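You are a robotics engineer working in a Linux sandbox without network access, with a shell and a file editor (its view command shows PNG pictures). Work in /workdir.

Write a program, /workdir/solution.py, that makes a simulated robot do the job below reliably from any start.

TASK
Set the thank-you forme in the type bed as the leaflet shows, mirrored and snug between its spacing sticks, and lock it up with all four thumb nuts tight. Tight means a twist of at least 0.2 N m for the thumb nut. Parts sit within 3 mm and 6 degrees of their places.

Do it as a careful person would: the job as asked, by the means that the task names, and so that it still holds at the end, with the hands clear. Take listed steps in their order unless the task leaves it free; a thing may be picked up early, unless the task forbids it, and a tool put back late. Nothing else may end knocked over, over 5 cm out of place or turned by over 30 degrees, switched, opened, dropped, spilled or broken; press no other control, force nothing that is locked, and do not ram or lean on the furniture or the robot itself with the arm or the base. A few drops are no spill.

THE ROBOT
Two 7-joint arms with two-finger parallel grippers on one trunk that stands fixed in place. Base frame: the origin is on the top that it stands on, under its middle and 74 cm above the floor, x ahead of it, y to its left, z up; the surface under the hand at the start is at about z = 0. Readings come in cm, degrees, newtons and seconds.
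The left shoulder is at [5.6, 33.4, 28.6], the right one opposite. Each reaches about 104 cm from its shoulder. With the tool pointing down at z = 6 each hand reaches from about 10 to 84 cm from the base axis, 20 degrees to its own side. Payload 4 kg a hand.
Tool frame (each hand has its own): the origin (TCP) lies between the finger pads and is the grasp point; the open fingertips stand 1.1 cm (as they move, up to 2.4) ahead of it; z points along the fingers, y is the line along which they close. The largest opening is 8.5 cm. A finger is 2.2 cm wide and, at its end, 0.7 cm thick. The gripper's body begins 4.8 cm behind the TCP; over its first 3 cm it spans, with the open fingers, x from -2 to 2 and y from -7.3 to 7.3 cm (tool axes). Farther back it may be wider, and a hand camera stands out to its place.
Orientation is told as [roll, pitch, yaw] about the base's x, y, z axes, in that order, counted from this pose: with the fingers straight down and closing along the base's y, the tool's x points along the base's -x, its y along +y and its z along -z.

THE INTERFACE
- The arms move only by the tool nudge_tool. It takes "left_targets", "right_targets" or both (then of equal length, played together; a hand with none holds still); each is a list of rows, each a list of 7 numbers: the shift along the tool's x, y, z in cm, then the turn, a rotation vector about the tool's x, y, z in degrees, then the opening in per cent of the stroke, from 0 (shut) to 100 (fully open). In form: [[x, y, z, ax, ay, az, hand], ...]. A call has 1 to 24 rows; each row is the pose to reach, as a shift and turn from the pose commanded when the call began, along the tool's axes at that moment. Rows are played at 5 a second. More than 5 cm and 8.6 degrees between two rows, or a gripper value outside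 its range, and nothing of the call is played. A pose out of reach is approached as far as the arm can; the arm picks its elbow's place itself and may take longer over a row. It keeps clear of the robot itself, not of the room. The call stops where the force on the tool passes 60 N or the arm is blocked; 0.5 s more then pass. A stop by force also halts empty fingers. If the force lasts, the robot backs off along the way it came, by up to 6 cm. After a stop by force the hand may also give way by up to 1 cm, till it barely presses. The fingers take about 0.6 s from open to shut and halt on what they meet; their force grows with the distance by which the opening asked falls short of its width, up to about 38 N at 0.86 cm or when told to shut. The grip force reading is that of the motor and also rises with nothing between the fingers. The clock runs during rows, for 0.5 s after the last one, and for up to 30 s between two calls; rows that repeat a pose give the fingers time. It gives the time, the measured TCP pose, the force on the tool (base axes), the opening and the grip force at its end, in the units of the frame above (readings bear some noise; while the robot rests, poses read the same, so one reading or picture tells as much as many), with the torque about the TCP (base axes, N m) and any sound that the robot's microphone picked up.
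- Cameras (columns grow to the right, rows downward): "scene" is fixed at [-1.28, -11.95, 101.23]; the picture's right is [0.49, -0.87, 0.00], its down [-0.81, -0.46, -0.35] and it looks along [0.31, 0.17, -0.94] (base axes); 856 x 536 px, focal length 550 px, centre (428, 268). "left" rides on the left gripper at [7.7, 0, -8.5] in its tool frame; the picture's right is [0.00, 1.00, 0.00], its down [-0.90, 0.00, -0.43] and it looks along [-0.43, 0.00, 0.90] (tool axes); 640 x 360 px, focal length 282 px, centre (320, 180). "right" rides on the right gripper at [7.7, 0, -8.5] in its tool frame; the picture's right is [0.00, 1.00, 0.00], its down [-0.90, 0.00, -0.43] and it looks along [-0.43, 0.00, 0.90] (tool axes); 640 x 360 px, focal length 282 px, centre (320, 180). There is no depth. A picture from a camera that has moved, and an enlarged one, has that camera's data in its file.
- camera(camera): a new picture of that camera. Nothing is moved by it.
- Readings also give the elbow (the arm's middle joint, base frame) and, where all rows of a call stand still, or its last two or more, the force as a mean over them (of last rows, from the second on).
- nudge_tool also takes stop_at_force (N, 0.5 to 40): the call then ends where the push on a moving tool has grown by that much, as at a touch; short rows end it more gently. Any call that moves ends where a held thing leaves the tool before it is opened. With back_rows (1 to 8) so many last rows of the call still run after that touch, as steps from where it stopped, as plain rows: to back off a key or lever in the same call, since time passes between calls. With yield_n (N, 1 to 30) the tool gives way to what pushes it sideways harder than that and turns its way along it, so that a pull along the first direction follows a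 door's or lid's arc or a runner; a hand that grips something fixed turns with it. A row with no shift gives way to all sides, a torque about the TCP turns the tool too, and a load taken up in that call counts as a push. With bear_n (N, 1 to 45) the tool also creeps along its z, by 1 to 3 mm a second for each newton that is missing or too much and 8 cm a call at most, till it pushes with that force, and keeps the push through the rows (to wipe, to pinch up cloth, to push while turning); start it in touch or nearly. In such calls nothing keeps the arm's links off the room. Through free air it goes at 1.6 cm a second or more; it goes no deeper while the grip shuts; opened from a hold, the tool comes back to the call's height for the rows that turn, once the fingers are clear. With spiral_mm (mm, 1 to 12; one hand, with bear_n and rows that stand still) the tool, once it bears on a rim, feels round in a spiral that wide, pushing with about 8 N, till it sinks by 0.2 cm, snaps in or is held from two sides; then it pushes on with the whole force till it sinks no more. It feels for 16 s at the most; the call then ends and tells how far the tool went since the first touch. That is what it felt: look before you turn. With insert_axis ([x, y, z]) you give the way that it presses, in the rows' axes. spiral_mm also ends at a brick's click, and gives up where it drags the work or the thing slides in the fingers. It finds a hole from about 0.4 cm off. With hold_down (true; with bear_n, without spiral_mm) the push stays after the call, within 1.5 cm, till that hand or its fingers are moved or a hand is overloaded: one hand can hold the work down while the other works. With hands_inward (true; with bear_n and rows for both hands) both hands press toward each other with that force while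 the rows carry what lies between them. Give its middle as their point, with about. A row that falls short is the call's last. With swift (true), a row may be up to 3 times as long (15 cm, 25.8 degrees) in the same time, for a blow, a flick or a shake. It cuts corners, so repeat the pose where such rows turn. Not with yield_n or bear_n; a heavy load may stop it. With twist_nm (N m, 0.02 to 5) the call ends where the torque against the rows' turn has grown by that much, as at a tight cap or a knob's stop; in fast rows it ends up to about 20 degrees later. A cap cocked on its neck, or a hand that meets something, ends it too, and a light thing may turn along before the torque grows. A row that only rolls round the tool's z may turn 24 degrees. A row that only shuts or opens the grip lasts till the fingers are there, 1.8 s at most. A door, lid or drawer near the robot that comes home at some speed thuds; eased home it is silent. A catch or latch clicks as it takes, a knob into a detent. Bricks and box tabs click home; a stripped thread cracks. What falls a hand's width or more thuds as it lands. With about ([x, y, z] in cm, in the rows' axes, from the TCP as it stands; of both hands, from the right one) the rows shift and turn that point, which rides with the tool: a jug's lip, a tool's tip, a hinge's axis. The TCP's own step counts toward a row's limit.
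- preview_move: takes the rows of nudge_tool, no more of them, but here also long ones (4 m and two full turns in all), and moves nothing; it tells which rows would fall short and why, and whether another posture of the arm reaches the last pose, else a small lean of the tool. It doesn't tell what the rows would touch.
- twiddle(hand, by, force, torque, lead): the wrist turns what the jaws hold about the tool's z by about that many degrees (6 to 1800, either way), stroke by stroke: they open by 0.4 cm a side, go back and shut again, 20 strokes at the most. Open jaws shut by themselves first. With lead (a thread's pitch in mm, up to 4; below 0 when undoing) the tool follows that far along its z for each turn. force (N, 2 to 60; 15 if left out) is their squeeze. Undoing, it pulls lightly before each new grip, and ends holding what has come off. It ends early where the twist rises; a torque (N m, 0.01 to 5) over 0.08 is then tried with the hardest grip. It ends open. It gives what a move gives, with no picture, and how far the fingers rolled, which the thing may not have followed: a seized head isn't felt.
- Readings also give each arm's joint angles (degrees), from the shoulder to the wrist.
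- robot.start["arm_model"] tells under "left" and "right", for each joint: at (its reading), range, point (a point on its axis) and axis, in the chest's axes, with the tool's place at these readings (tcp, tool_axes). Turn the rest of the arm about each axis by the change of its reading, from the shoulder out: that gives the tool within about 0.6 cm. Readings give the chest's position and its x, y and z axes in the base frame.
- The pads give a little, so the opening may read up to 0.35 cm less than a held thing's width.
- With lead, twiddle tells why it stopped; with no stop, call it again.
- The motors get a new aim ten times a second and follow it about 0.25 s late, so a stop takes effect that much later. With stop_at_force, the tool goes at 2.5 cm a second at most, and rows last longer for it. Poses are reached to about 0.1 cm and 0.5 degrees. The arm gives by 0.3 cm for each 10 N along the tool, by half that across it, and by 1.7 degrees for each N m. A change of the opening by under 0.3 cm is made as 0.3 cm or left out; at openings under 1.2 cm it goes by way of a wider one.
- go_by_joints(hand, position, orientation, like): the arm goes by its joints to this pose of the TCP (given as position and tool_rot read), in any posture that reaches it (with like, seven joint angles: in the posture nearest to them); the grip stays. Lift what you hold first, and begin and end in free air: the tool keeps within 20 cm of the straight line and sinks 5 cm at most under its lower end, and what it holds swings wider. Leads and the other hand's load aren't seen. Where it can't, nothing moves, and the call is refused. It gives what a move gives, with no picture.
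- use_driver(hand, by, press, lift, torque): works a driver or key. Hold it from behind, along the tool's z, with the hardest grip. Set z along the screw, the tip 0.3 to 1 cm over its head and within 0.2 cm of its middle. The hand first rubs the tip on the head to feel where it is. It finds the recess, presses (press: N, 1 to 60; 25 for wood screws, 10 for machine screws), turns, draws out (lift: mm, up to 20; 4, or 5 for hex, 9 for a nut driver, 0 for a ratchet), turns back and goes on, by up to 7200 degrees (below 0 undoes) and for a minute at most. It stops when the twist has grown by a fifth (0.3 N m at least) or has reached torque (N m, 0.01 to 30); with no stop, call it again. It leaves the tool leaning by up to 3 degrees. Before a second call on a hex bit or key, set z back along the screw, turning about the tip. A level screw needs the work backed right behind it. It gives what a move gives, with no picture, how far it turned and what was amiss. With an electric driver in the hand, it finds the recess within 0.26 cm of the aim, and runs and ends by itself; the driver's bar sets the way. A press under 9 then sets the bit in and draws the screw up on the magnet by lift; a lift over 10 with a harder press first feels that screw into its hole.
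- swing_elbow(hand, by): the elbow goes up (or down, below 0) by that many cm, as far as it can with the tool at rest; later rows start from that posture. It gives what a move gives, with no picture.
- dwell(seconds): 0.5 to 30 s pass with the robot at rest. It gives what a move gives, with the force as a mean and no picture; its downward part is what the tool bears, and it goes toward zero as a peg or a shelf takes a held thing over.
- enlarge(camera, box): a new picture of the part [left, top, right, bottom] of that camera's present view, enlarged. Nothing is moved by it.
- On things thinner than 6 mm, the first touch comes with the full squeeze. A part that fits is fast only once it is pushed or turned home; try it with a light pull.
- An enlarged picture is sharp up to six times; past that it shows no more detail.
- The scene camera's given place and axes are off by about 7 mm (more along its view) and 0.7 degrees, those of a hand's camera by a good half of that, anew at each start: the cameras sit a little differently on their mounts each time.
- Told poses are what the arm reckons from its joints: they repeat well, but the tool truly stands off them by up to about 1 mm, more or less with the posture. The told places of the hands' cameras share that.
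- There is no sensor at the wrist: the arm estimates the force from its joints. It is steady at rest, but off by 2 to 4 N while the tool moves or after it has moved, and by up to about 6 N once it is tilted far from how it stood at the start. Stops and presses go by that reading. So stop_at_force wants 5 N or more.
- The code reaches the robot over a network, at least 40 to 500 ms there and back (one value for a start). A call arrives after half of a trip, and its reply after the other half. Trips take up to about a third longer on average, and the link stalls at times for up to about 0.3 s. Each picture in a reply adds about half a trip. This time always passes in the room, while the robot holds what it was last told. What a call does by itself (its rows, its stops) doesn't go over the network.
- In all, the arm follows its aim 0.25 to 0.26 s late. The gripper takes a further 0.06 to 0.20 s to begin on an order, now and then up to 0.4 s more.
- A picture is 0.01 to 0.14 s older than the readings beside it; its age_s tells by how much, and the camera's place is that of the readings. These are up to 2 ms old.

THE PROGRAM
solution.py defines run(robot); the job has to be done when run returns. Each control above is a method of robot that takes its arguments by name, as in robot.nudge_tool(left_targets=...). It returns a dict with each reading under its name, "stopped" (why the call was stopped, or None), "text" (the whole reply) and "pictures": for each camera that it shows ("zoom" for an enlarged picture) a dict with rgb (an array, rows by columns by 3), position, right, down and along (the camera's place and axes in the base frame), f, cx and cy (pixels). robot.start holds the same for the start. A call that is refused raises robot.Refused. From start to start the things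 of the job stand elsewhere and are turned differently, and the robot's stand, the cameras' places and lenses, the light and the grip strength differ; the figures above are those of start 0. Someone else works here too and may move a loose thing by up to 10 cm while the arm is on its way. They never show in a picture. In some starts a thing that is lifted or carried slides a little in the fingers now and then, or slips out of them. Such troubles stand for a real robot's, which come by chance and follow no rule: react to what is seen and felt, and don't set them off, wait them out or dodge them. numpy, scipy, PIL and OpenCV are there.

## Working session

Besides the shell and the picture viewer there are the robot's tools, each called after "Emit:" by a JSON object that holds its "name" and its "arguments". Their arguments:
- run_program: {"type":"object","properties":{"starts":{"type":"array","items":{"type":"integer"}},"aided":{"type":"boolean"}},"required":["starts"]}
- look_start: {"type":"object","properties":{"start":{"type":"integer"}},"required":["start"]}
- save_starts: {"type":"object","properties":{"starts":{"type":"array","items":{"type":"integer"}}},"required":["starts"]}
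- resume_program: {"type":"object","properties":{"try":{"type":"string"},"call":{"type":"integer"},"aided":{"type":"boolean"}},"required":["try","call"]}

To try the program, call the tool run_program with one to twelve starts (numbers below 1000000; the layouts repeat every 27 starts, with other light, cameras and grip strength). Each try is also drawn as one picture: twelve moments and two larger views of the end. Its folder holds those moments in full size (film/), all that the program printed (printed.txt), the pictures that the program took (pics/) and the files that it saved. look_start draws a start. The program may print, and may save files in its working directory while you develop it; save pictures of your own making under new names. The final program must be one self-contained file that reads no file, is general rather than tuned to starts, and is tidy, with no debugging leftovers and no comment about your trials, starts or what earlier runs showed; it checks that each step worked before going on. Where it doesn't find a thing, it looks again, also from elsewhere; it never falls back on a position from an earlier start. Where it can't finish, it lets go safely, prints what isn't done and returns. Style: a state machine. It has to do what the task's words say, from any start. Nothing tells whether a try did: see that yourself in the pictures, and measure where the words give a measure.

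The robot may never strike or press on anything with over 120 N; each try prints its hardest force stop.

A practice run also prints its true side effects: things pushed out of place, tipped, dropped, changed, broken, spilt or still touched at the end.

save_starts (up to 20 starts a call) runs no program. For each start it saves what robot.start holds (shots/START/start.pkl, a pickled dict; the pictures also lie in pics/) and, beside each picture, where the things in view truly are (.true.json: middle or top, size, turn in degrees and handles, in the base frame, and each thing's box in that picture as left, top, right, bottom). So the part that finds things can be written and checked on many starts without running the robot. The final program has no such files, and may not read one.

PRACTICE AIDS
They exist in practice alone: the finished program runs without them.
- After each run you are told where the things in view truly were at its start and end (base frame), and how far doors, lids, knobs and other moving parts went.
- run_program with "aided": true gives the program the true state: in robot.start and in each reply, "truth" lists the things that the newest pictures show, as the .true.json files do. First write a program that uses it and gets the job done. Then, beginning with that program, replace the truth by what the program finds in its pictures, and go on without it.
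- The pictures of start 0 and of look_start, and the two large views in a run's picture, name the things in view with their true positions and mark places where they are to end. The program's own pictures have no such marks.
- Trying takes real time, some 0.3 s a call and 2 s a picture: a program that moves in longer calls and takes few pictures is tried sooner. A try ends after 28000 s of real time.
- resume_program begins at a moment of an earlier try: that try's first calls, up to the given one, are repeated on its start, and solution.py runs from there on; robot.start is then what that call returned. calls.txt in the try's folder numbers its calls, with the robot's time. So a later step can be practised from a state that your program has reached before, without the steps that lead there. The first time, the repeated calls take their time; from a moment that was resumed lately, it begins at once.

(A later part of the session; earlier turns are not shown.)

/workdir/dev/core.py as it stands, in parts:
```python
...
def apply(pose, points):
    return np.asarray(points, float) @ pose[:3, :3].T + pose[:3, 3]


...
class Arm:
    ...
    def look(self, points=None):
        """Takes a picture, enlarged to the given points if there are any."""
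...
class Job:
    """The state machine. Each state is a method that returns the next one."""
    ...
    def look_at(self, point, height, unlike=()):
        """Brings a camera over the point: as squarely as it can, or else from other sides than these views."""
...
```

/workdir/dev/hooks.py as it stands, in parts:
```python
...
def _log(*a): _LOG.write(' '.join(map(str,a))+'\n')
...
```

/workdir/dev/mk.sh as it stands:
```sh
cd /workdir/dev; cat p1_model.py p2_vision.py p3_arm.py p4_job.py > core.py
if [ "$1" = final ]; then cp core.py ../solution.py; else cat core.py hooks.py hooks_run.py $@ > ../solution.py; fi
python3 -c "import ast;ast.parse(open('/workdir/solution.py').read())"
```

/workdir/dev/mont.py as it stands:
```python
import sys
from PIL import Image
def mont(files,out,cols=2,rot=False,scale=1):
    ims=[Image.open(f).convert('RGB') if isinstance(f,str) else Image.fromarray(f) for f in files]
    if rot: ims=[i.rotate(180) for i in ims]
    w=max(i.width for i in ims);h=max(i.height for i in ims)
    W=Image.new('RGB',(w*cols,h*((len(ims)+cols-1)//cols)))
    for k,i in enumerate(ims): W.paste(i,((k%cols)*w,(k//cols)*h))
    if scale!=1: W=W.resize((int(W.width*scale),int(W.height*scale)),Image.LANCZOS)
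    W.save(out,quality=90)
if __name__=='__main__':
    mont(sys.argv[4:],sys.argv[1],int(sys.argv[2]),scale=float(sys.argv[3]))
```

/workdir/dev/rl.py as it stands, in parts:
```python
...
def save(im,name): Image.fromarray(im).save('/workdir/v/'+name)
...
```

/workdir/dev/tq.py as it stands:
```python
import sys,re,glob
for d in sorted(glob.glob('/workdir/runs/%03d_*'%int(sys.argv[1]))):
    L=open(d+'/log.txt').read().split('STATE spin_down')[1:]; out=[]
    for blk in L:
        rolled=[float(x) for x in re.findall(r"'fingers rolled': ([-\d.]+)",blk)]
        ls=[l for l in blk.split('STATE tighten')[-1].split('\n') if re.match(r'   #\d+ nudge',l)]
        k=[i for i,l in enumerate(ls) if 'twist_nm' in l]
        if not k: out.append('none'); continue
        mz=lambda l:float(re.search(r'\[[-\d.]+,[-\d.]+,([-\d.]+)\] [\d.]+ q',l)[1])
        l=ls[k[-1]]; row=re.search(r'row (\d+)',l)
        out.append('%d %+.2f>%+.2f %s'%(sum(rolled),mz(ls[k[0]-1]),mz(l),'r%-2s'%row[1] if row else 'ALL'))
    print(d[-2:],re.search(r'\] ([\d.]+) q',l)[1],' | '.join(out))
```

Emit:
{"name": "run_program", "arguments": {"starts": [39,40,41,42,43,44,45,46,3,4,8,11], "aided": true}}

```text
start 39: the program ran to its end; ended at 1769 s after 669 calls; force stops 0; side effects: none; picture: runs/021_start39/film.png
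truly, at the start (base frame, cm): spacing stick middle [17.5, 23.7, 0.7], turned -10.0 degrees; letter t type middle [57.3, 43.8, 1.7], turned -156.0 degrees; letter h type middle [71.1, 42.2, 1.7], turned 24.0 degrees; letter a type middle [49.0, 47.7, 1.7], turned -153.0 degrees; letter n type middle [59.9, 52.6, 1.7], turned -156.0 degrees; letter k type middle [54.6, 34.9, 1.7], turned 22.0 degrees; spacing stick middle [22.7, 13.2, 0.7], turned -118.0 degrees; heart ornament middle [68.2, 48.6, 1.7], turned -160.0 degrees; letter y type middle [65.6, 39.8, 1.7], turned -156.0 degrees; letter o type middle [54.4, 50.2, 1.7], turned -154.0 degrees; letter u type middle [51.8, 41.3, 1.7], turned 24.0 degrees; heart ornament middle [65.4, 55.0, 1.7], turned 28.0 degrees; spacing stick middle [25.4, 3.0, 0.7], turned -131.0 degrees; lock bar middle [36.3, -1.8, 0.7], turned -20.0 degrees; lock bar middle [8.0, -10.3, 0.7], turned -116.0 degrees; thumb nut middle [6.8, 13.1, 0.8], turned -169.0 degrees
truly, at the end (base frame, cm): spacing stick middle [42.2, 18.4, 1.7], turned 45.0 degrees; letter t type middle [43.3, 9.8, 2.2], turned -135.0 degrees; letter h type middle [45.1, 11.6, 2.2], turned -135.0 degrees; letter a type middle [47.1, 13.5, 2.2], turned -135.0 degrees; letter n type middle [49.0, 15.4, 2.2], turned -135.0 degrees; letter k type middle [50.8, 17.2, 2.2], turned -135.0 degrees; spacing stick middle [45.5, 15.2, 1.7], turned -135.0 degrees; heart ornament middle [40.0, 13.0, 2.2], turned -135.0 degrees; letter y type middle [41.8, 14.8, 2.2], turned -135.0 degrees; letter o type middle [43.7, 16.7, 2.2], turned -135.0 degrees; letter u type middle [45.7, 18.7, 2.2], turned -135.0 degrees; heart ornament middle [47.6, 20.6, 2.2], turned -135.0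 degrees; spacing stick middle [48.7, 11.9, 1.7], turned 45.0 degrees; lock bar middle [51.8, 21.6, 1.7], turned 135.0 degrees; lock bar middle [39.9, 20.7, 1.7], turned -135.0 degrees; thumb nut middle [41.3, 23.8, 3.1], turned 12.0 degrees

start 40: the program ran to its end; ended at 2016 s after 670 calls; force stops 0; side effects: none; picture: runs/021_start40/film.png
truly, at the start (base frame, cm): spacing stick middle [17.0, -26.7, 0.7], turned -110.0 degrees; letter t type middle [28.9, 23.5, 1.7], turned -89.0 degrees; letter h type middle [35.6, 35.6, 1.7], turned 91.0 degrees; letter a type middle [22.1, 17.3, 1.7], turned -86.0 degrees; letter n type middle [21.8, 29.3, 1.7], turned -89.0 degrees; letter k type middle [36.0, 17.6, 1.7], turned 89.0 degrees; spacing stick middle [25.3, -20.9, 0.7], turned -86.0 degrees; heart ornament middle [28.6, 35.5, 1.7], turned -93.0 degrees; letter y type middle [35.8, 29.6, 1.7], turned -89.0 degrees; letter o type middle [21.9, 23.3, 1.7], turned -87.0 degrees; letter u type middle [29.0, 17.5, 1.7], turned 91.0 degrees; heart ornament middle [21.6, 35.3, 1.7], turned 95.0 degrees; spacing stick middle [31.3, -19.2, 0.7], turned -73.0 degrees; lock bar middle [39.7, -18.8, 0.7], turned -106.0 degrees; lock bar middle [16.5, -7.7, 0.7], turned -123.0 degrees; thumb nut middle [17.6, -38.8, 0.8], turned -58.0 degrees
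truly, at the end (base frame, cm): spacing stick middle [31.9, -2.1, 1.7], turned -90.0 degrees; letter t type middle [38.8, -7.4, 2.2], turned -90.0 degrees; letter h type middle [38.8, -4.9, 2.2], turned -90.0 degrees; letter a type middle [38.8, -2.1, 2.2], turned -90.0 degrees; letter n type middle [38.8, 0.5, 2.2], turned -90.0 degrees; letter k type middle [38.8, 3.1, 2.2], turned -90.0 degrees; spacing stick middle [36.5, -2.1, 1.7], turned -90.0 degrees; letter y type middle [34.2, -5.0, 2.2], turned -90.0 degrees; letter o type middle [34.2, -2.3, 2.2], turned -90.0 degrees; letter u type middle [34.2, 0.5, 2.2], turned -90.0 degrees; heart ornament middle [34.2, 3.2, 2.2], turned -90.0 degrees; spacing stick middle [41.1, -2.1, 1.7], turned -90.0 degrees; lock bar middle [28.6, -2.0, 1.7], turned -90.0 degrees; lock bar middle [36.3, 7.0, 1.7], turned 180.0 degrees; thumb nut middle [27.4, 1.1, 3.1], turned -51.0 degrees; thumb nut middle [39.6, 8.2, 3.1], turned -30.0 degrees

start 41: the program ran to its end; ended at 1861 s after 662 calls; force stops 0; side effects: none; picture: runs/021_start41/film.png
truly, at the start (base frame, cm): spacing stick middle [16.3, 29.1, 0.7], turned -158.0 degrees; letter t type middle [51.1, 50.4, 1.7], turned -142.0 degrees; letter h type middle [64.9, 52.2, 1.7], turned 38.0 degrees; letter a type middle [42.1, 52.2, 1.7], turned -139.0 degrees; letter n type middle [51.6, 59.6, 1.7], turned -142.0 degrees; letter k type middle [50.7, 41.1, 1.7], turned 36.0 degrees; spacing stick middle [17.2, 19.6, 0.7], turned -125.0 degrees; heart ornament middle [60.6, 57.7, 1.7], turned -146.0 degrees; letter y type middle [60.1, 48.5, 1.7], turned -142.0 degrees; letter o type middle [46.8, 55.9, 1.7], turned -140.0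 degrees; letter u type middle [46.4, 46.7, 1.7], turned 38.0 degrees; heart ornament middle [56.3, 63.2, 1.7], turned 42.0 degrees; spacing stick middle [21.4, 12.8, 0.7], turned -131.0 degrees; lock bar middle [34.7, 1.8, 0.7], turned 45.0 degrees; lock bar middle [33.2, 36.9, 0.7], turned -65.0 degrees; thumb nut middle [11.5, -7.5, 0.8], turned -130.0 degrees
truly, at the end (base frame, cm): spacing stick middle [38.7, 21.9, 1.7], turned -135.0 degrees; letter t type middle [39.8, 13.3, 2.2], turned -135.0 degrees; letter h type middle [41.6, 15.1, 2.2], turned -135.0 degrees; letter a type middle [43.6, 17.0, 2.2], turned -135.0 degrees; letter n type middle [45.4, 18.9, 2.2], turned -135.0 degrees; letter k type middle [47.2, 20.7, 2.2], turned -135.0 degrees; spacing stick middle [42.0, 18.7, 1.7], turned -135.0 degrees; heart ornament middle [36.5, 16.5, 2.2], turned -135.0 degrees; letter y type middle [38.3, 18.3, 2.2], turned -135.0 degrees; letter o type middle [40.2, 20.2, 2.2], turned -135.0 degrees; letter u type middle [42.2, 22.2, 2.2], turned -135.0 degrees; heart ornament middle [44.1, 24.1, 2.2], turned -135.0 degrees; spacing stick middle [45.2, 15.4, 1.7], turned -135.0 degrees; lock bar middle [36.4, 24.3, 1.7], turned -135.0 degrees; lock bar middle [48.4, 25.1, 1.7], turned 136.0 degrees; thumb nut middle [33.3, 22.8, 3.1], turned -81.0 degrees

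start 42: the program ran to its end; ended at 1817 s after 724 calls; force stops 0; side effects: none; picture: runs/021_start42/film.png
truly, at the start (base frame, cm): spacing stick middle [14.5, 21.8, 0.7], turned -141.0 degrees; letter t type middle [51.1, 51.4, 1.7], turned -136.0 degrees; letter h type middle [64.6, 54.6, 1.7], turned 44.0 degrees; letter a type middle [42.0, 52.3, 1.7], turned -133.0 degrees; letter n type middle [50.6, 60.6, 1.7], turned -136.0 degrees; letter k type middle [51.6, 42.2, 1.7], turned 42.0 degrees; spacing stick middle [13.1, 13.5, 0.7], turned -136.0 degrees; heart ornament middle [59.8, 59.7, 1.7], turned -140.0 degrees; letter y type middle [60.3, 50.5, 1.7], turned -136.0 degrees; letter o type middle [46.3, 56.5, 1.7], turned -134.0 degrees; letter u type middle [46.8, 47.3, 1.7], turned 44.0 degrees; heart ornament middle [55.0, 64.8, 1.7], turned 48.0 degrees; spacing stick middle [24.5, 11.3, 0.7], turned -133.0 degrees; lock bar middle [24.0, 38.4, 0.7], turned -151.0 degrees; lock bar middle [25.9, -4.0, 0.7], turned 48.0 degrees; thumb nut middle [6.0, 21.0, 0.8], turned -147.0 degrees
truly, at the end (base frame, cm): spacing stick middle [38.4, 22.2, 1.7], turned 45.0 degrees; letter t type middle [36.3, 16.9, 2.2], turned -135.0 degrees; letter h type middle [38.1, 18.7, 2.2], turned -135.0 degrees; letter a type middle [40.1, 20.6, 2.2], turned -135.0 degrees; letter n type middle [41.9, 22.5, 2.2], turned -135.0 degrees; letter k type middle [43.7, 24.3, 2.2], turned -135.0 degrees; spacing stick middle [35.2, 25.5, 1.7], turned -135.0 degrees; heart ornament middle [33.0, 20.0, 2.2], turned -135.0 degrees; letter y type middle [34.8, 21.8, 2.2], turned -135.0 degrees; letter o type middle [36.7, 23.7, 2.2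], turned -135.0 degrees; letter u type middle [38.7, 25.7, 2.2], turned -135.0 degrees; heart ornament middle [40.6, 27.6, 2.2], turned -135.0 degrees; spacing stick middle [41.7, 19.0, 1.7], turned -135.0 degrees; lock bar middle [44.8, 28.8, 1.7], turned 135.0 degrees; lock bar middle [32.9, 27.8, 1.7], turned -135.0 degrees; thumb nut middle [43.4, 31.8, 3.1], turned -76.0 degrees

start 43: the program ran to its end; ended at 2053 s after 704 calls; force stops 0; side effects: none; picture: runs/021_start43/film.png
truly, at the start (base frame, cm): spacing stick middle [25.4, -13.6, 0.7], turned -72.0 degrees; letter t type middle [37.3, 30.0, 1.7], turned -93.0 degrees; letter h type middle [44.9, 41.6, 1.7], turned 87.0 degrees; letter a type middle [30.1, 24.3, 1.7], turned -90.0 degrees; letter n type middle [30.6, 36.3, 1.7], turned -93.0 degrees; letter k type middle [44.0, 23.7, 1.7], turned 85.0 degrees; spacing stick middle [30.9, -13.3, 0.7], turned -91.0 degrees; heart ornament middle [37.9, 42.0, 1.7], turned -97.0 degrees; letter y type middle [44.6, 35.6, 1.7], turned -93.0 degrees; letter o type middle [30.3, 30.3, 1.7], turned -91.0 degrees; letter u type middle [37.0, 24.0, 1.7], turned 87.0 degrees; heart ornament middle [30.9, 42.3, 1.7], turned 91.0 degrees; spacing stick middle [34.3, -16.6, 0.7], turned -95.0 degrees; lock bar middle [20.6, 1.1, 0.7], turned -166.0 degrees; lock bar middle [44.2, -15.7, 0.7], turned 23.0 degrees; thumb nut middle [18.8, -28.2, 0.8], turned -60.0 degrees
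truly, at the end (base frame, cm): spacing stick middle [36.8, 2.9, 1.7], turned -90.0 degrees; letter t type middle [43.7, -2.4, 2.2], turned -90.0 degrees; letter h type middle [43.7, 0.1, 2.2], turned -90.0 degrees; letter a type middle [43.7, 2.9, 2.2], turned -90.0 degrees; letter n type middle [43.7, 5.5, 2.2], turned -90.0 degrees; letter k type middle [43.7, 8.0, 2.2], turned -90.0 degrees; spacing stick middle [46.0, 2.9, 1.7], turned -90.0 degrees; heart ornament middle [39.1, -2.5, 2.2], turned -90.0 degrees; letter y type middle [39.1, 0.0, 2.2], turned -90.0 degrees; letter o type middle [39.1, 2.7, 2.2], turned -90.0 degrees; letter u type middle [39.1, 5.5, 2.2], turned -90.0 degrees; heart ornament middle [39.1, 8.3, 2.2], turned -90.0 degrees; spacing stick middle [41.4, 2.9, 1.7], turned -90.0 degrees; lock bar middle [41.3, 12.0, 1.7], turned -180.0 degrees; lock bar middle [33.6, 2.9, 1.7], turned -90.0 degrees; thumb nut middle [32.4, 6.1, 3.1], turned -104.0 degrees

start 44: the program ran to its end; ended at 1921 s after 726 calls; force stops 0; side effects: none; picture: runs/021_start44/film.png
truly, at the start (base frame, cm): spacing stick middle [18.1, -18.2, 0.7], turned -126.0 degrees; letter t type middle [36.9, 29.8, 1.7], turned -95.0 degrees; letter h type middle [44.8, 41.2, 1.7], turned 85.0 degrees; letter a type middle [29.4, 24.3, 1.7], turned -92.0 degrees; letter n type middle [30.4, 36.3, 1.7], turned -95.0 degrees; letter k type middle [43.4, 23.2, 1.7], turned 83.0 degrees; spacing stick middle [25.1, -27.2, 0.7], turned -94.0 degrees; heart ornament middle [37.8, 41.7, 1.7], turned -99.0 degrees; letter y type middle [44.3, 35.2, 1.7], turned -95.0 degrees; letter o type middle [29.9, 30.3, 1.7], turned -93.0 degrees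; letter u type middle [36.4, 23.8, 1.7], turned 85.0 degrees; heart ornament middle [30.9, 42.3, 1.7], turned 89.0 degrees; spacing stick middle [30.6, -21.1, 0.7], turned -73.0 degrees; lock bar middle [40.6, -19.1, 0.7], turned -131.0 degrees; lock bar middle [54.0, -34.0, 0.7], turned -11.0 degrees; thumb nut middle [14.5, -34.8, 0.8], turned -59.0 degrees
truly, at the end (base frame, cm): spacing stick middle [36.4, -2.1, 1.7], turned -90.0 degrees; letter t type middle [38.7, -7.4, 2.2], turned -90.0 degrees; letter h type middle [38.7, -4.8, 2.2], turned -90.0 degrees; letter a type middle [38.7, -2.0, 2.2], turned -90.0 degrees; letter n type middle [38.7, 0.6, 2.2], turned -90.0 degrees; letter k type middle [38.7, 3.1, 2.2], turned -90.0 degrees; spacing stick middle [31.8, -2.1, 1.7], turned -90.0 degrees; heart ornament middle [34.1, -7.5, 2.2], turned -90.0 degrees; letter y type middle [34.1, -5.0, 2.2], turned -90.0 degrees; letter o type middle [34.1, -2.3, 2.2], turned -90.0 degrees; letter u type middle [34.1, 0.5, 2.2], turned -90.0 degrees; heart ornament middle [34.1, 3.2, 2.2], turned -90.0 degrees; spacing stick middle [41.0, -2.1, 1.7], turned -90.0 degrees; lock bar middle [36.3, 6.9, 1.7], turned -180.0 degrees; lock bar middle [28.6, -2.1, 1.7], turned -90.0 degrees; thumb nut middle [33.2, 8.2, 3.1], turned -68.0 degrees

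start 45: the program ran to its end; ended at 1837 s after 775 calls; force stops 0; side effects: none; picture: runs/021_start45/film.png
truly, at the start (base frame, cm): spacing stick middle [20.5, -17.3, 0.7], turned -60.0 degrees; letter t type middle [38.5, 30.9, 1.7], turned -88.0 degrees; letter h type middle [45.2, 43.1, 1.7], turned 92.0 degrees; letter a type middle [31.7, 24.7, 1.7], turned -85.0 degrees; letter n type middle [31.4, 36.7, 1.7], turned -88.0 degrees; letter k type middle [45.7, 25.1, 1.7], turned 90.0 degrees; spacing stick middle [40.1, -13.8, 0.7], turned -75.0 degrees; heart ornament middle [38.2, 42.9, 1.7], turned -92.0 degrees; letter y type middle [45.4, 37.1, 1.7], turned -88.0 degrees; letter o type middle [31.5, 30.7, 1.7], turned -86.0 degrees; letter u type middle [38.7, 24.9, 1.7], turned 92.0 degrees; heart ornament middle [31.2, 42.7, 1.7], turned 96.0 degrees; spacing stick middle [33.7, -17.0, 0.7], turned -79.0 degrees; lock bar middle [47.3, -16.3, 0.7], turned -82.0 degrees; lock bar middle [38.9, -45.2, 0.7], turned 71.0 degrees; thumb nut middle [18.4, -32.7, 0.8], turned 159.0 degrees
truly, at the end (base frame, cm): spacing stick middle [36.8, 2.9, 1.7], turned -90.0 degrees; letter t type middle [43.8, -2.4, 2.2], turned -90.0 degrees; letter h type middle [43.8, 0.1, 2.2], turned -90.0 degrees; letter a type middle [43.8, 2.9, 2.2], turned -90.0 degrees; letter n type middle [43.8, 5.5, 2.2], turned -90.0 degrees; letter k type middle [43.8, 8.0, 2.2], turned -90.0 degrees; spacing stick middle [46.1, 2.9, 1.7], turned -90.0 degrees; heart ornament middle [39.2, -2.5, 2.2], turned -90.0 degrees; letter y type middle [39.2, 0.0, 2.2], turned -90.0 degrees; letter o type middle [39.2, 2.7, 2.2], turned -90.0 degrees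; letter u type middle [39.2, 5.5, 2.2], turned -90.0 degrees; heart ornament middle [39.2, 8.2, 2.2], turned -90.0 degrees; spacing stick middle [41.5, 2.9, 1.7], turned -90.0 degrees; lock bar middle [41.4, 12.0, 1.7], turned -180.0 degrees; lock bar middle [33.6, 2.9, 1.7], turned -90.0 degrees; thumb nut middle [32.4, 6.1, 3.1], turned -17.0 degrees

start 46: the program ran to its end; ended at 2044 s after 679 calls; force stops 0; side effects: none; picture: runs/021_start46/film.png
truly, at the start (base frame, cm): spacing stick middle [15.4, -11.9, 0.7], turned -85.0 degrees; letter t type middle [35.3, 31.3, 1.7], turned -71.0 degrees; letter h type middle [38.1, 44.9, 1.7], turned 109.0 degrees; letter a type middle [30.6, 23.4, 1.7], turned -68.0 degrees; letter n type middle [26.8, 34.7, 1.7], turned -71.0 degrees; letter k type middle [43.9, 27.8, 1.7], turned 107.0 degrees; spacing stick middle [23.3, -13.0, 0.7], turned -118.0 degrees; heart ornament middle [31.5, 42.6, 1.7], turned -75.0 degrees; letter y type middle [40.0, 39.2, 1.7], turned -71.0 degrees; letter o type middle [28.7, 29.0, 1.7], turned -69.0 degrees; letter u type middle [37.2, 25.6, 1.7], turned 109.0 degrees; heart ornament middle [24.9, 40.4, 1.7], turned 113.0 degrees; spacing stick middle [30.6, -22.5, 0.7], turned -96.0 degrees; lock bar middle [51.2, -15.0, 0.7], turned 39.0 degrees; lock bar middle [58.5, -26.5, 0.7], turned -179.0 degrees; thumb nut middle [18.0, -26.2, 0.8], turned 108.0 degrees
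truly, at the end (base frame, cm): spacing stick middle [36.8, 2.9, 1.7], turned -90.0 degrees; letter t type middle [43.8, -2.4, 2.2], turned -90.0 degrees; letter h type middle [43.8, 0.2, 2.2], turned -90.0 degrees; letter a type middle [43.8, 2.9, 2.2], turned -90.0 degrees; letter n type middle [43.8, 5.5, 2.2], turned -90.0 degrees; letter k type middle [43.7, 8.1, 2.2], turned -90.0 degrees; spacing stick middle [46.1, 2.9, 1.7], turned -90.0 degrees; heart ornament middle [39.1, 8.3, 2.2], turned -90.0 degrees; letter y type middle [39.2, 0.0, 2.2], turned -90.0 degrees; letter o type middle [39.1, 2.8, 2.2], turned -91.0 degrees; letter u type middle [39.1, 5.6, 2.2], turned -90.0 degrees; heart ornament middle [39.2, -2.5, 2.2], turned -90.0 degrees; spacing stick middle [41.5, 2.9, 1.7], turned -90.0 degrees; lock bar middle [41.4, 12.0, 1.7], turned 180.0 degrees; lock bar middle [33.6, 2.9, 1.7], turned -90.0 degrees; thumb nut middle [32.4, 6.1, 3.1], turned 52.0 degrees

start 3: the program ran to its end; ended at 1455 s after 927 calls; force stops 0; side effects: none; picture: runs/021_start3/film.png
truly, at the start (base frame, cm): spacing stick middle [11.9, 19.3, 0.7], turned -136.0 degrees; letter t type middle [59.7, 49.7, 1.7], turned -161.0 degrees; letter h type middle [73.3, 46.9, 1.7], turned 19.0 degrees; letter a type middle [51.7, 54.4, 1.7], turned -158.0 degrees; letter n type middle [63.1, 58.3, 1.7], turned -161.0 degrees; letter k type middle [56.2, 41.2, 1.7], turned 17.0 degrees; spacing stick middle [15.7, 17.3, 0.7], turned -124.0 degrees; heart ornament middle [71.0, 53.6, 1.7], turned -165.0 degrees; letter y type middle [67.6, 45.0, 1.7], turned -161.0 degrees; letter o type middle [57.4, 56.3, 1.7], turned -159.0 degrees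; letter u type middle [54.0, 47.8, 1.7], turned 19.0 degrees; heart ornament middle [68.8, 60.2, 1.7], turned 23.0 degrees; spacing stick middle [27.7, 13.3, 0.7], turned -117.0 degrees; lock bar middle [21.1, 39.7, 0.7], turned -24.0 degrees; lock bar middle [18.2, -10.4, 0.7], turned -17.0 degrees; thumb nut middle [5.4, 19.2, 0.8], turned -135.0 degrees
truly, at the end (base frame, cm): spacing stick middle [38.7, 29.0, 1.7], turned 45.0 degrees; letter t type middle [39.8, 20.4, 2.2], turned -135.0 degrees; letter h type middle [41.6, 22.2, 2.2], turned -135.0 degrees; letter a type middle [43.6, 24.1, 2.2], turned -135.0 degrees; letter n type middle [45.4, 26.0, 2.2], turned -135.0 degrees; letter k type middle [47.2, 27.8, 2.2], turned -135.0 degrees; spacing stick middle [42.0, 25.8, 1.7], turned -135.0 degrees; heart ornament middle [36.5, 23.6, 2.2], turned -135.0 degrees; letter y type middle [38.3, 25.4, 2.2], turned -135.0 degrees; letter o type middle [40.2, 27.3, 2.2], turned -135.0 degrees; letter u type middle [42.2, 29.3, 2.2], turned -135.0 degrees; heart ornament middle [44.1, 31.2, 2.2], turned -135.0 degrees; spacing stick middle [45.2, 22.5, 1.7], turned -135.0 degrees; lock bar middle [48.3, 32.2, 1.7], turned 135.0 degrees; lock bar middle [36.4, 31.4, 1.7], turned -135.0 degrees; thumb nut middle [46.9, 35.3, 3.7], turned -29.0 degrees

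start 4: the program ran to its end; ended at 1575 s after 933 calls; force stops 0; side effects: none; picture: runs/021_start4/film.png
truly, at the start (base frame, cm): spacing stick middle [19.2, -20.8, 0.7], turned -83.0 degrees; letter t type middle [28.6, 28.6, 1.7], turned -91.0 degrees; letter h type middle [35.9, 40.4, 1.7], turned 89.0 degrees; letter n type middle [21.7, 34.7, 1.7], turned -91.0 degrees; letter k type middle [35.5, 22.4, 1.7], turned 87.0 degrees; spacing stick middle [24.7, -23.0, 0.7], turned -81.0 degrees; heart ornament middle [28.9, 40.6, 1.7], turned -95.0 degrees; letter y type middle [35.7, 34.4, 1.7], turned -91.0 degrees; letter o type middle [21.6, 28.7, 1.7], turned -89.0 degrees; letter u type middle [28.5, 22.6, 1.7], turned 89.0 degrees; heart ornament middle [21.9, 40.7, 1.7], turned 93.0 degrees; spacing stick middle [32.7, -19.3, 0.7], turned 124.0 degrees; lock bar middle [9.0, -18.1, 0.7], turned -106.0 degrees; lock bar middle [55.0, -38.8, 0.7], turned 8.0 degrees; thumb nut middle [31.4, -41.4, 0.8], turned -98.0 degrees; thumb nut middle [16.3, -32.1, 0.8], turned -120.0 degrees
truly, at the end (base frame, cm): spacing stick middle [31.8, -2.1, 1.7], turned -90.0 degrees; letter t type middle [38.8, -7.4, 2.2], turned -90.0 degrees; letter h type middle [38.8, -4.9, 2.2], turned -90.0 degrees; letter a type middle [38.8, -2.1, 2.2], turned -90.0 degrees; letter n type middle [38.8, 0.5, 2.2], turned -90.0 degrees; letter k type middle [38.8, 3.1, 2.2], turned -90.0 degrees; spacing stick middle [36.5, -2.1, 1.7], turned -90.0 degrees; heart ornament middle [34.2, -7.5, 2.2], turned -90.0 degrees; letter y type middle [34.2, -5.0, 2.2], turned -90.0 degrees; letter o type middle [34.2, -2.3, 2.2], turned -90.0 degrees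; letter u type middle [34.2, 0.5, 2.2], turned -90.0 degrees; spacing stick middle [41.1, -2.1, 1.7], turned 90.0 degrees; lock bar middle [36.4, 7.0, 1.7], turned -179.0 degrees; lock bar middle [55.0, -38.8, 0.7], turned 8.0 degrees; thumb nut middle [31.4, -41.4, 0.8], turned -98.0 degrees; thumb nut middle [16.3, -32.1, 0.8], turned -120.0 degrees

start 8: the program ran to its end; ended at 1359 s after 835 calls; force stops 0; side effects: none; picture: runs/021_start8/film.png
truly, at the start (base frame, cm): spacing stick middle [12.7, -12.0, 0.7], turned -97.0 degrees; letter t type middle [35.4, 28.0, 1.7], turned -70.0 degrees; letter h type middle [37.9, 41.6, 1.7], turned 110.0 degrees; letter a type middle [30.8, 20.0, 1.7], turned -67.0 degrees; letter n type middle [26.8, 31.3, 1.7], turned -70.0 degrees; letter k type middle [44.0, 24.7, 1.7], turned 108.0 degrees; spacing stick middle [23.3, -19.4, 0.7], turned -83.0 degrees; heart ornament middle [31.3, 39.3, 1.7], turned -74.0 degrees; letter y type middle [39.9, 36.0, 1.7], turned -70.0 degrees; letter o type middle [28.8, 25.6, 1.7], turned -68.0 degrees; letter u type middle [37.4, 22.3, 1.7], turned 110.0 degrees; heart ornament middle [24.7, 36.9, 1.7], turned 114.0 degrees; spacing stick middle [28.1, -25.3, 0.7], turned -80.0 degrees; lock bar middle [37.9, -18.8, 0.7], turned -131.0 degrees; lock bar middle [0.0, -15.4, 0.7], turned 119.0 degrees; thumb nut middle [22.3, -36.3, 0.8], turned -52.0 degrees
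truly, at the end (base frame, cm): spacing stick middle [31.8, -2.1, 1.7], turned -90.0 degrees; letter t type middle [38.8, -7.4, 2.2], turned -90.0 degrees; letter h type middle [38.8, -4.8, 2.2], turned -90.0 degrees; letter a type middle [38.8, -2.1, 2.2], turned -90.0 degrees; letter n type middle [38.8, 0.5, 2.2], turned -90.0 degrees; letter k type middle [38.8, 3.1, 2.2], turned -90.0 degrees; spacing stick middle [41.1, -2.1, 1.7], turned -90.0 degrees; heart ornament middle [34.2, 3.2, 2.2], turned -90.0 degrees; letter y type middle [34.2, -5.0, 2.2], turned -90.0 degrees; letter o type middle [34.2, -2.3, 2.2], turned -90.0 degrees; letter u type middle [34.2, 0.5, 2.2], turned -90.0 degrees; heart ornament middle [34.2, -7.5, 2.2], turned -90.0 degrees; spacing stick middle [36.5, -2.1, 1.7], turned -90.0 degrees; lock bar middle [36.4, 7.0, 1.7], turned 180.0 degrees; lock bar middle [28.6, -2.1, 1.7], turned -90.0 degrees; thumb nut middle [27.4, 1.1, 3.7], turned -138.0 degrees

start 11: the program ran to its end; ended at 1596 s after 892 calls; force stops 0; side effects: none; picture: runs/021_start11/film.png
truly, at the start (base frame, cm): spacing stick middle [16.6, 18.1, 0.7], turned -175.0 degrees; letter t type middle [51.9, 42.9, 1.7], turned -154.0 degrees; letter h type middle [65.7, 42.0, 1.7], turned 26.0 degrees; letter a type middle [43.4, 46.5, 1.7], turned -151.0 degrees; letter n type middle [54.1, 51.9, 1.7], turned -154.0 degrees; letter k type middle [49.6, 34.0, 1.7], turned 24.0 degrees; spacing stick middle [17.2, 5.9, 0.7], turned -153.0 degrees; heart ornament middle [62.6, 48.3, 1.7], turned -158.0 degrees; letter y type middle [60.3, 39.3, 1.7], turned -154.0 degrees; letter o type middle [48.7, 49.2, 1.7], turned -152.0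 degrees; letter u type middle [46.5, 40.3, 1.7], turned 26.0 degrees; heart ornament middle [59.5, 54.6, 1.7], turned 30.0 degrees; spacing stick middle [23.9, 3.2, 0.7], turned -126.0 degrees; lock bar middle [29.8, -2.8, 0.7], turned -156.0 degrees; lock bar middle [6.2, -18.2, 0.7], turned 137.0 degrees; thumb nut middle [7.7, -8.4, 0.8], turned 144.0 degrees
truly, at the end (base frame, cm): spacing stick middle [38.7, 14.9, 1.7], turned -135.0 degrees; letter t type middle [39.8, 6.2, 2.2], turned -135.0 degrees; letter h type middle [41.6, 8.0, 2.2], turned 45.0 degrees; letter a type middle [43.6, 10.0, 2.2], turned -135.0 degrees; letter n type middle [45.4, 11.8, 2.2], turned -135.0 degrees; letter k type middle [47.2, 13.7, 2.2], turned -135.0 degrees; spacing stick middle [41.9, 11.7, 1.7], turned -135.0 degrees; heart ornament middle [36.5, 9.4, 2.2], turned -135.0 degrees; letter y type middle [38.3, 11.2, 2.2], turned -135.0 degrees; letter o type middle [40.2, 13.2, 2.2], turned -135.0 degrees; letter u type middle [42.2, 15.2, 2.2], turned -135.0 degrees; heart ornament middle [44.0, 17.1, 2.2], turned -135.0 degrees; spacing stick middle [45.2, 8.4, 1.7], turned -135.0 degrees; lock bar middle [48.3, 18.1, 1.7], turned 135.0 degrees; lock bar middle [36.5, 17.2, 1.7], turned -135.0 degrees; thumb nut middle [37.8, 20.3, 3.7], turned -160.0 degrees
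```

```bash
cd /workdir/dev; python3 sm.py 21 | grep -v "set and locked up.': 1, 'END real [0-9]*': 1}$" | sed -e 's/ [a-zA-Z0-9]*#[0-9]*:I\?apcdapc\(nkwtk\|bk\|nkw\)//g' | cut -c1-700; python3 sm.py 21 | grep -o "'[a-z_]*: [^']*': [0-9]*" | sort | uniq -c; python3 tq.py 21 2>/dev/null | grep -v none
```

```text
3 N1#178:apc*RSaSapcdapsk O2#382:apc*RSIapcdapsk U2#456:apc*RSIapcdapsk side#592:Iapcdapc*RSapcdIapcbk nut1#705:apc*RSapcdapcnkw nut2#769:apcdapc*RSIapcnkw nut4#862:apcdapc*RSapcnkwIF! 
4 stick1#95:apc*RSapcduk T1#148:apc*RSapcdapsk H1#208:apc*RSIapcdapsk N1#298:apc*RSapcdapsk K1#362:IaSapcdapsk stick2#419:aSapcduk heart2#567:apc*RSapcdapsk side#670:Iapcdapc*RSapcbk foot#768:SSSSSSSSSSSSSSSSF! 
     {'Not done: foot lock bar, thumb nut 1, thumb nut 2, thumb nut 3, thumb ': 1, 'END real 1587': 1}
8 stick1#86:apc*RSapcduk N1#217:apc*RSapcdaapcdapsk stick2#334:apc*RSuk heart2#378:Iapcdapsk Y2#413:apc*RSapcdapsk stick3#567:apc*RSuk foot#638:aDSapcdapc*RSapcbk nut3#751:apcdapc*RSapcnkw nut4#802:apcnkwIF! 
11 stick1#82:apc*RSapcduk H1#160:apc*RSapcdapsk N1#249:apc*RSapsk K1#298:Iapcdapsk heart2#359:apc*RSapsk Y2#415:Iapcdapsk stick3#521:apc*RSapcduk side#579:Iapc*RSaaDS foot#644:Iapcdapc!RSapcbk nut2#719:aSapcnkw nut3#748:apcdapc*RSapcdIapc!RSapcdapcnkw nut4#857:apcnkwIF! 
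39 nut4#616:apcnkwtkIF! 
40 nut4#614:apcnkwtkIF! 
41 nut1#463:apc!RSapcnkwtk nut3#558:aSapcnkwtk nut4#609:apcnkwtkIF! 
42 N1#192:aSapcdapskIF! 
43 O2#325:apc!RSapsk U2#380:Iapcdapsk side#470:IaSapcbk nut4#647:apcnkwtkIF! 
44 foot#473:Sapcbk nut3#617:apcdaapcnkwtk nut4#670:apcnkwtkIF! 
45 T1#117:Sapcdapsk A1#194:SapcdapskIF! 
46 stick3#412:aSapcduk nut4#626:apcnkwtkIF! 
      2 'carry: the part has slipped out of the fingers': 1
      1 'carry: the part has slipped out of the fingers': 2
```

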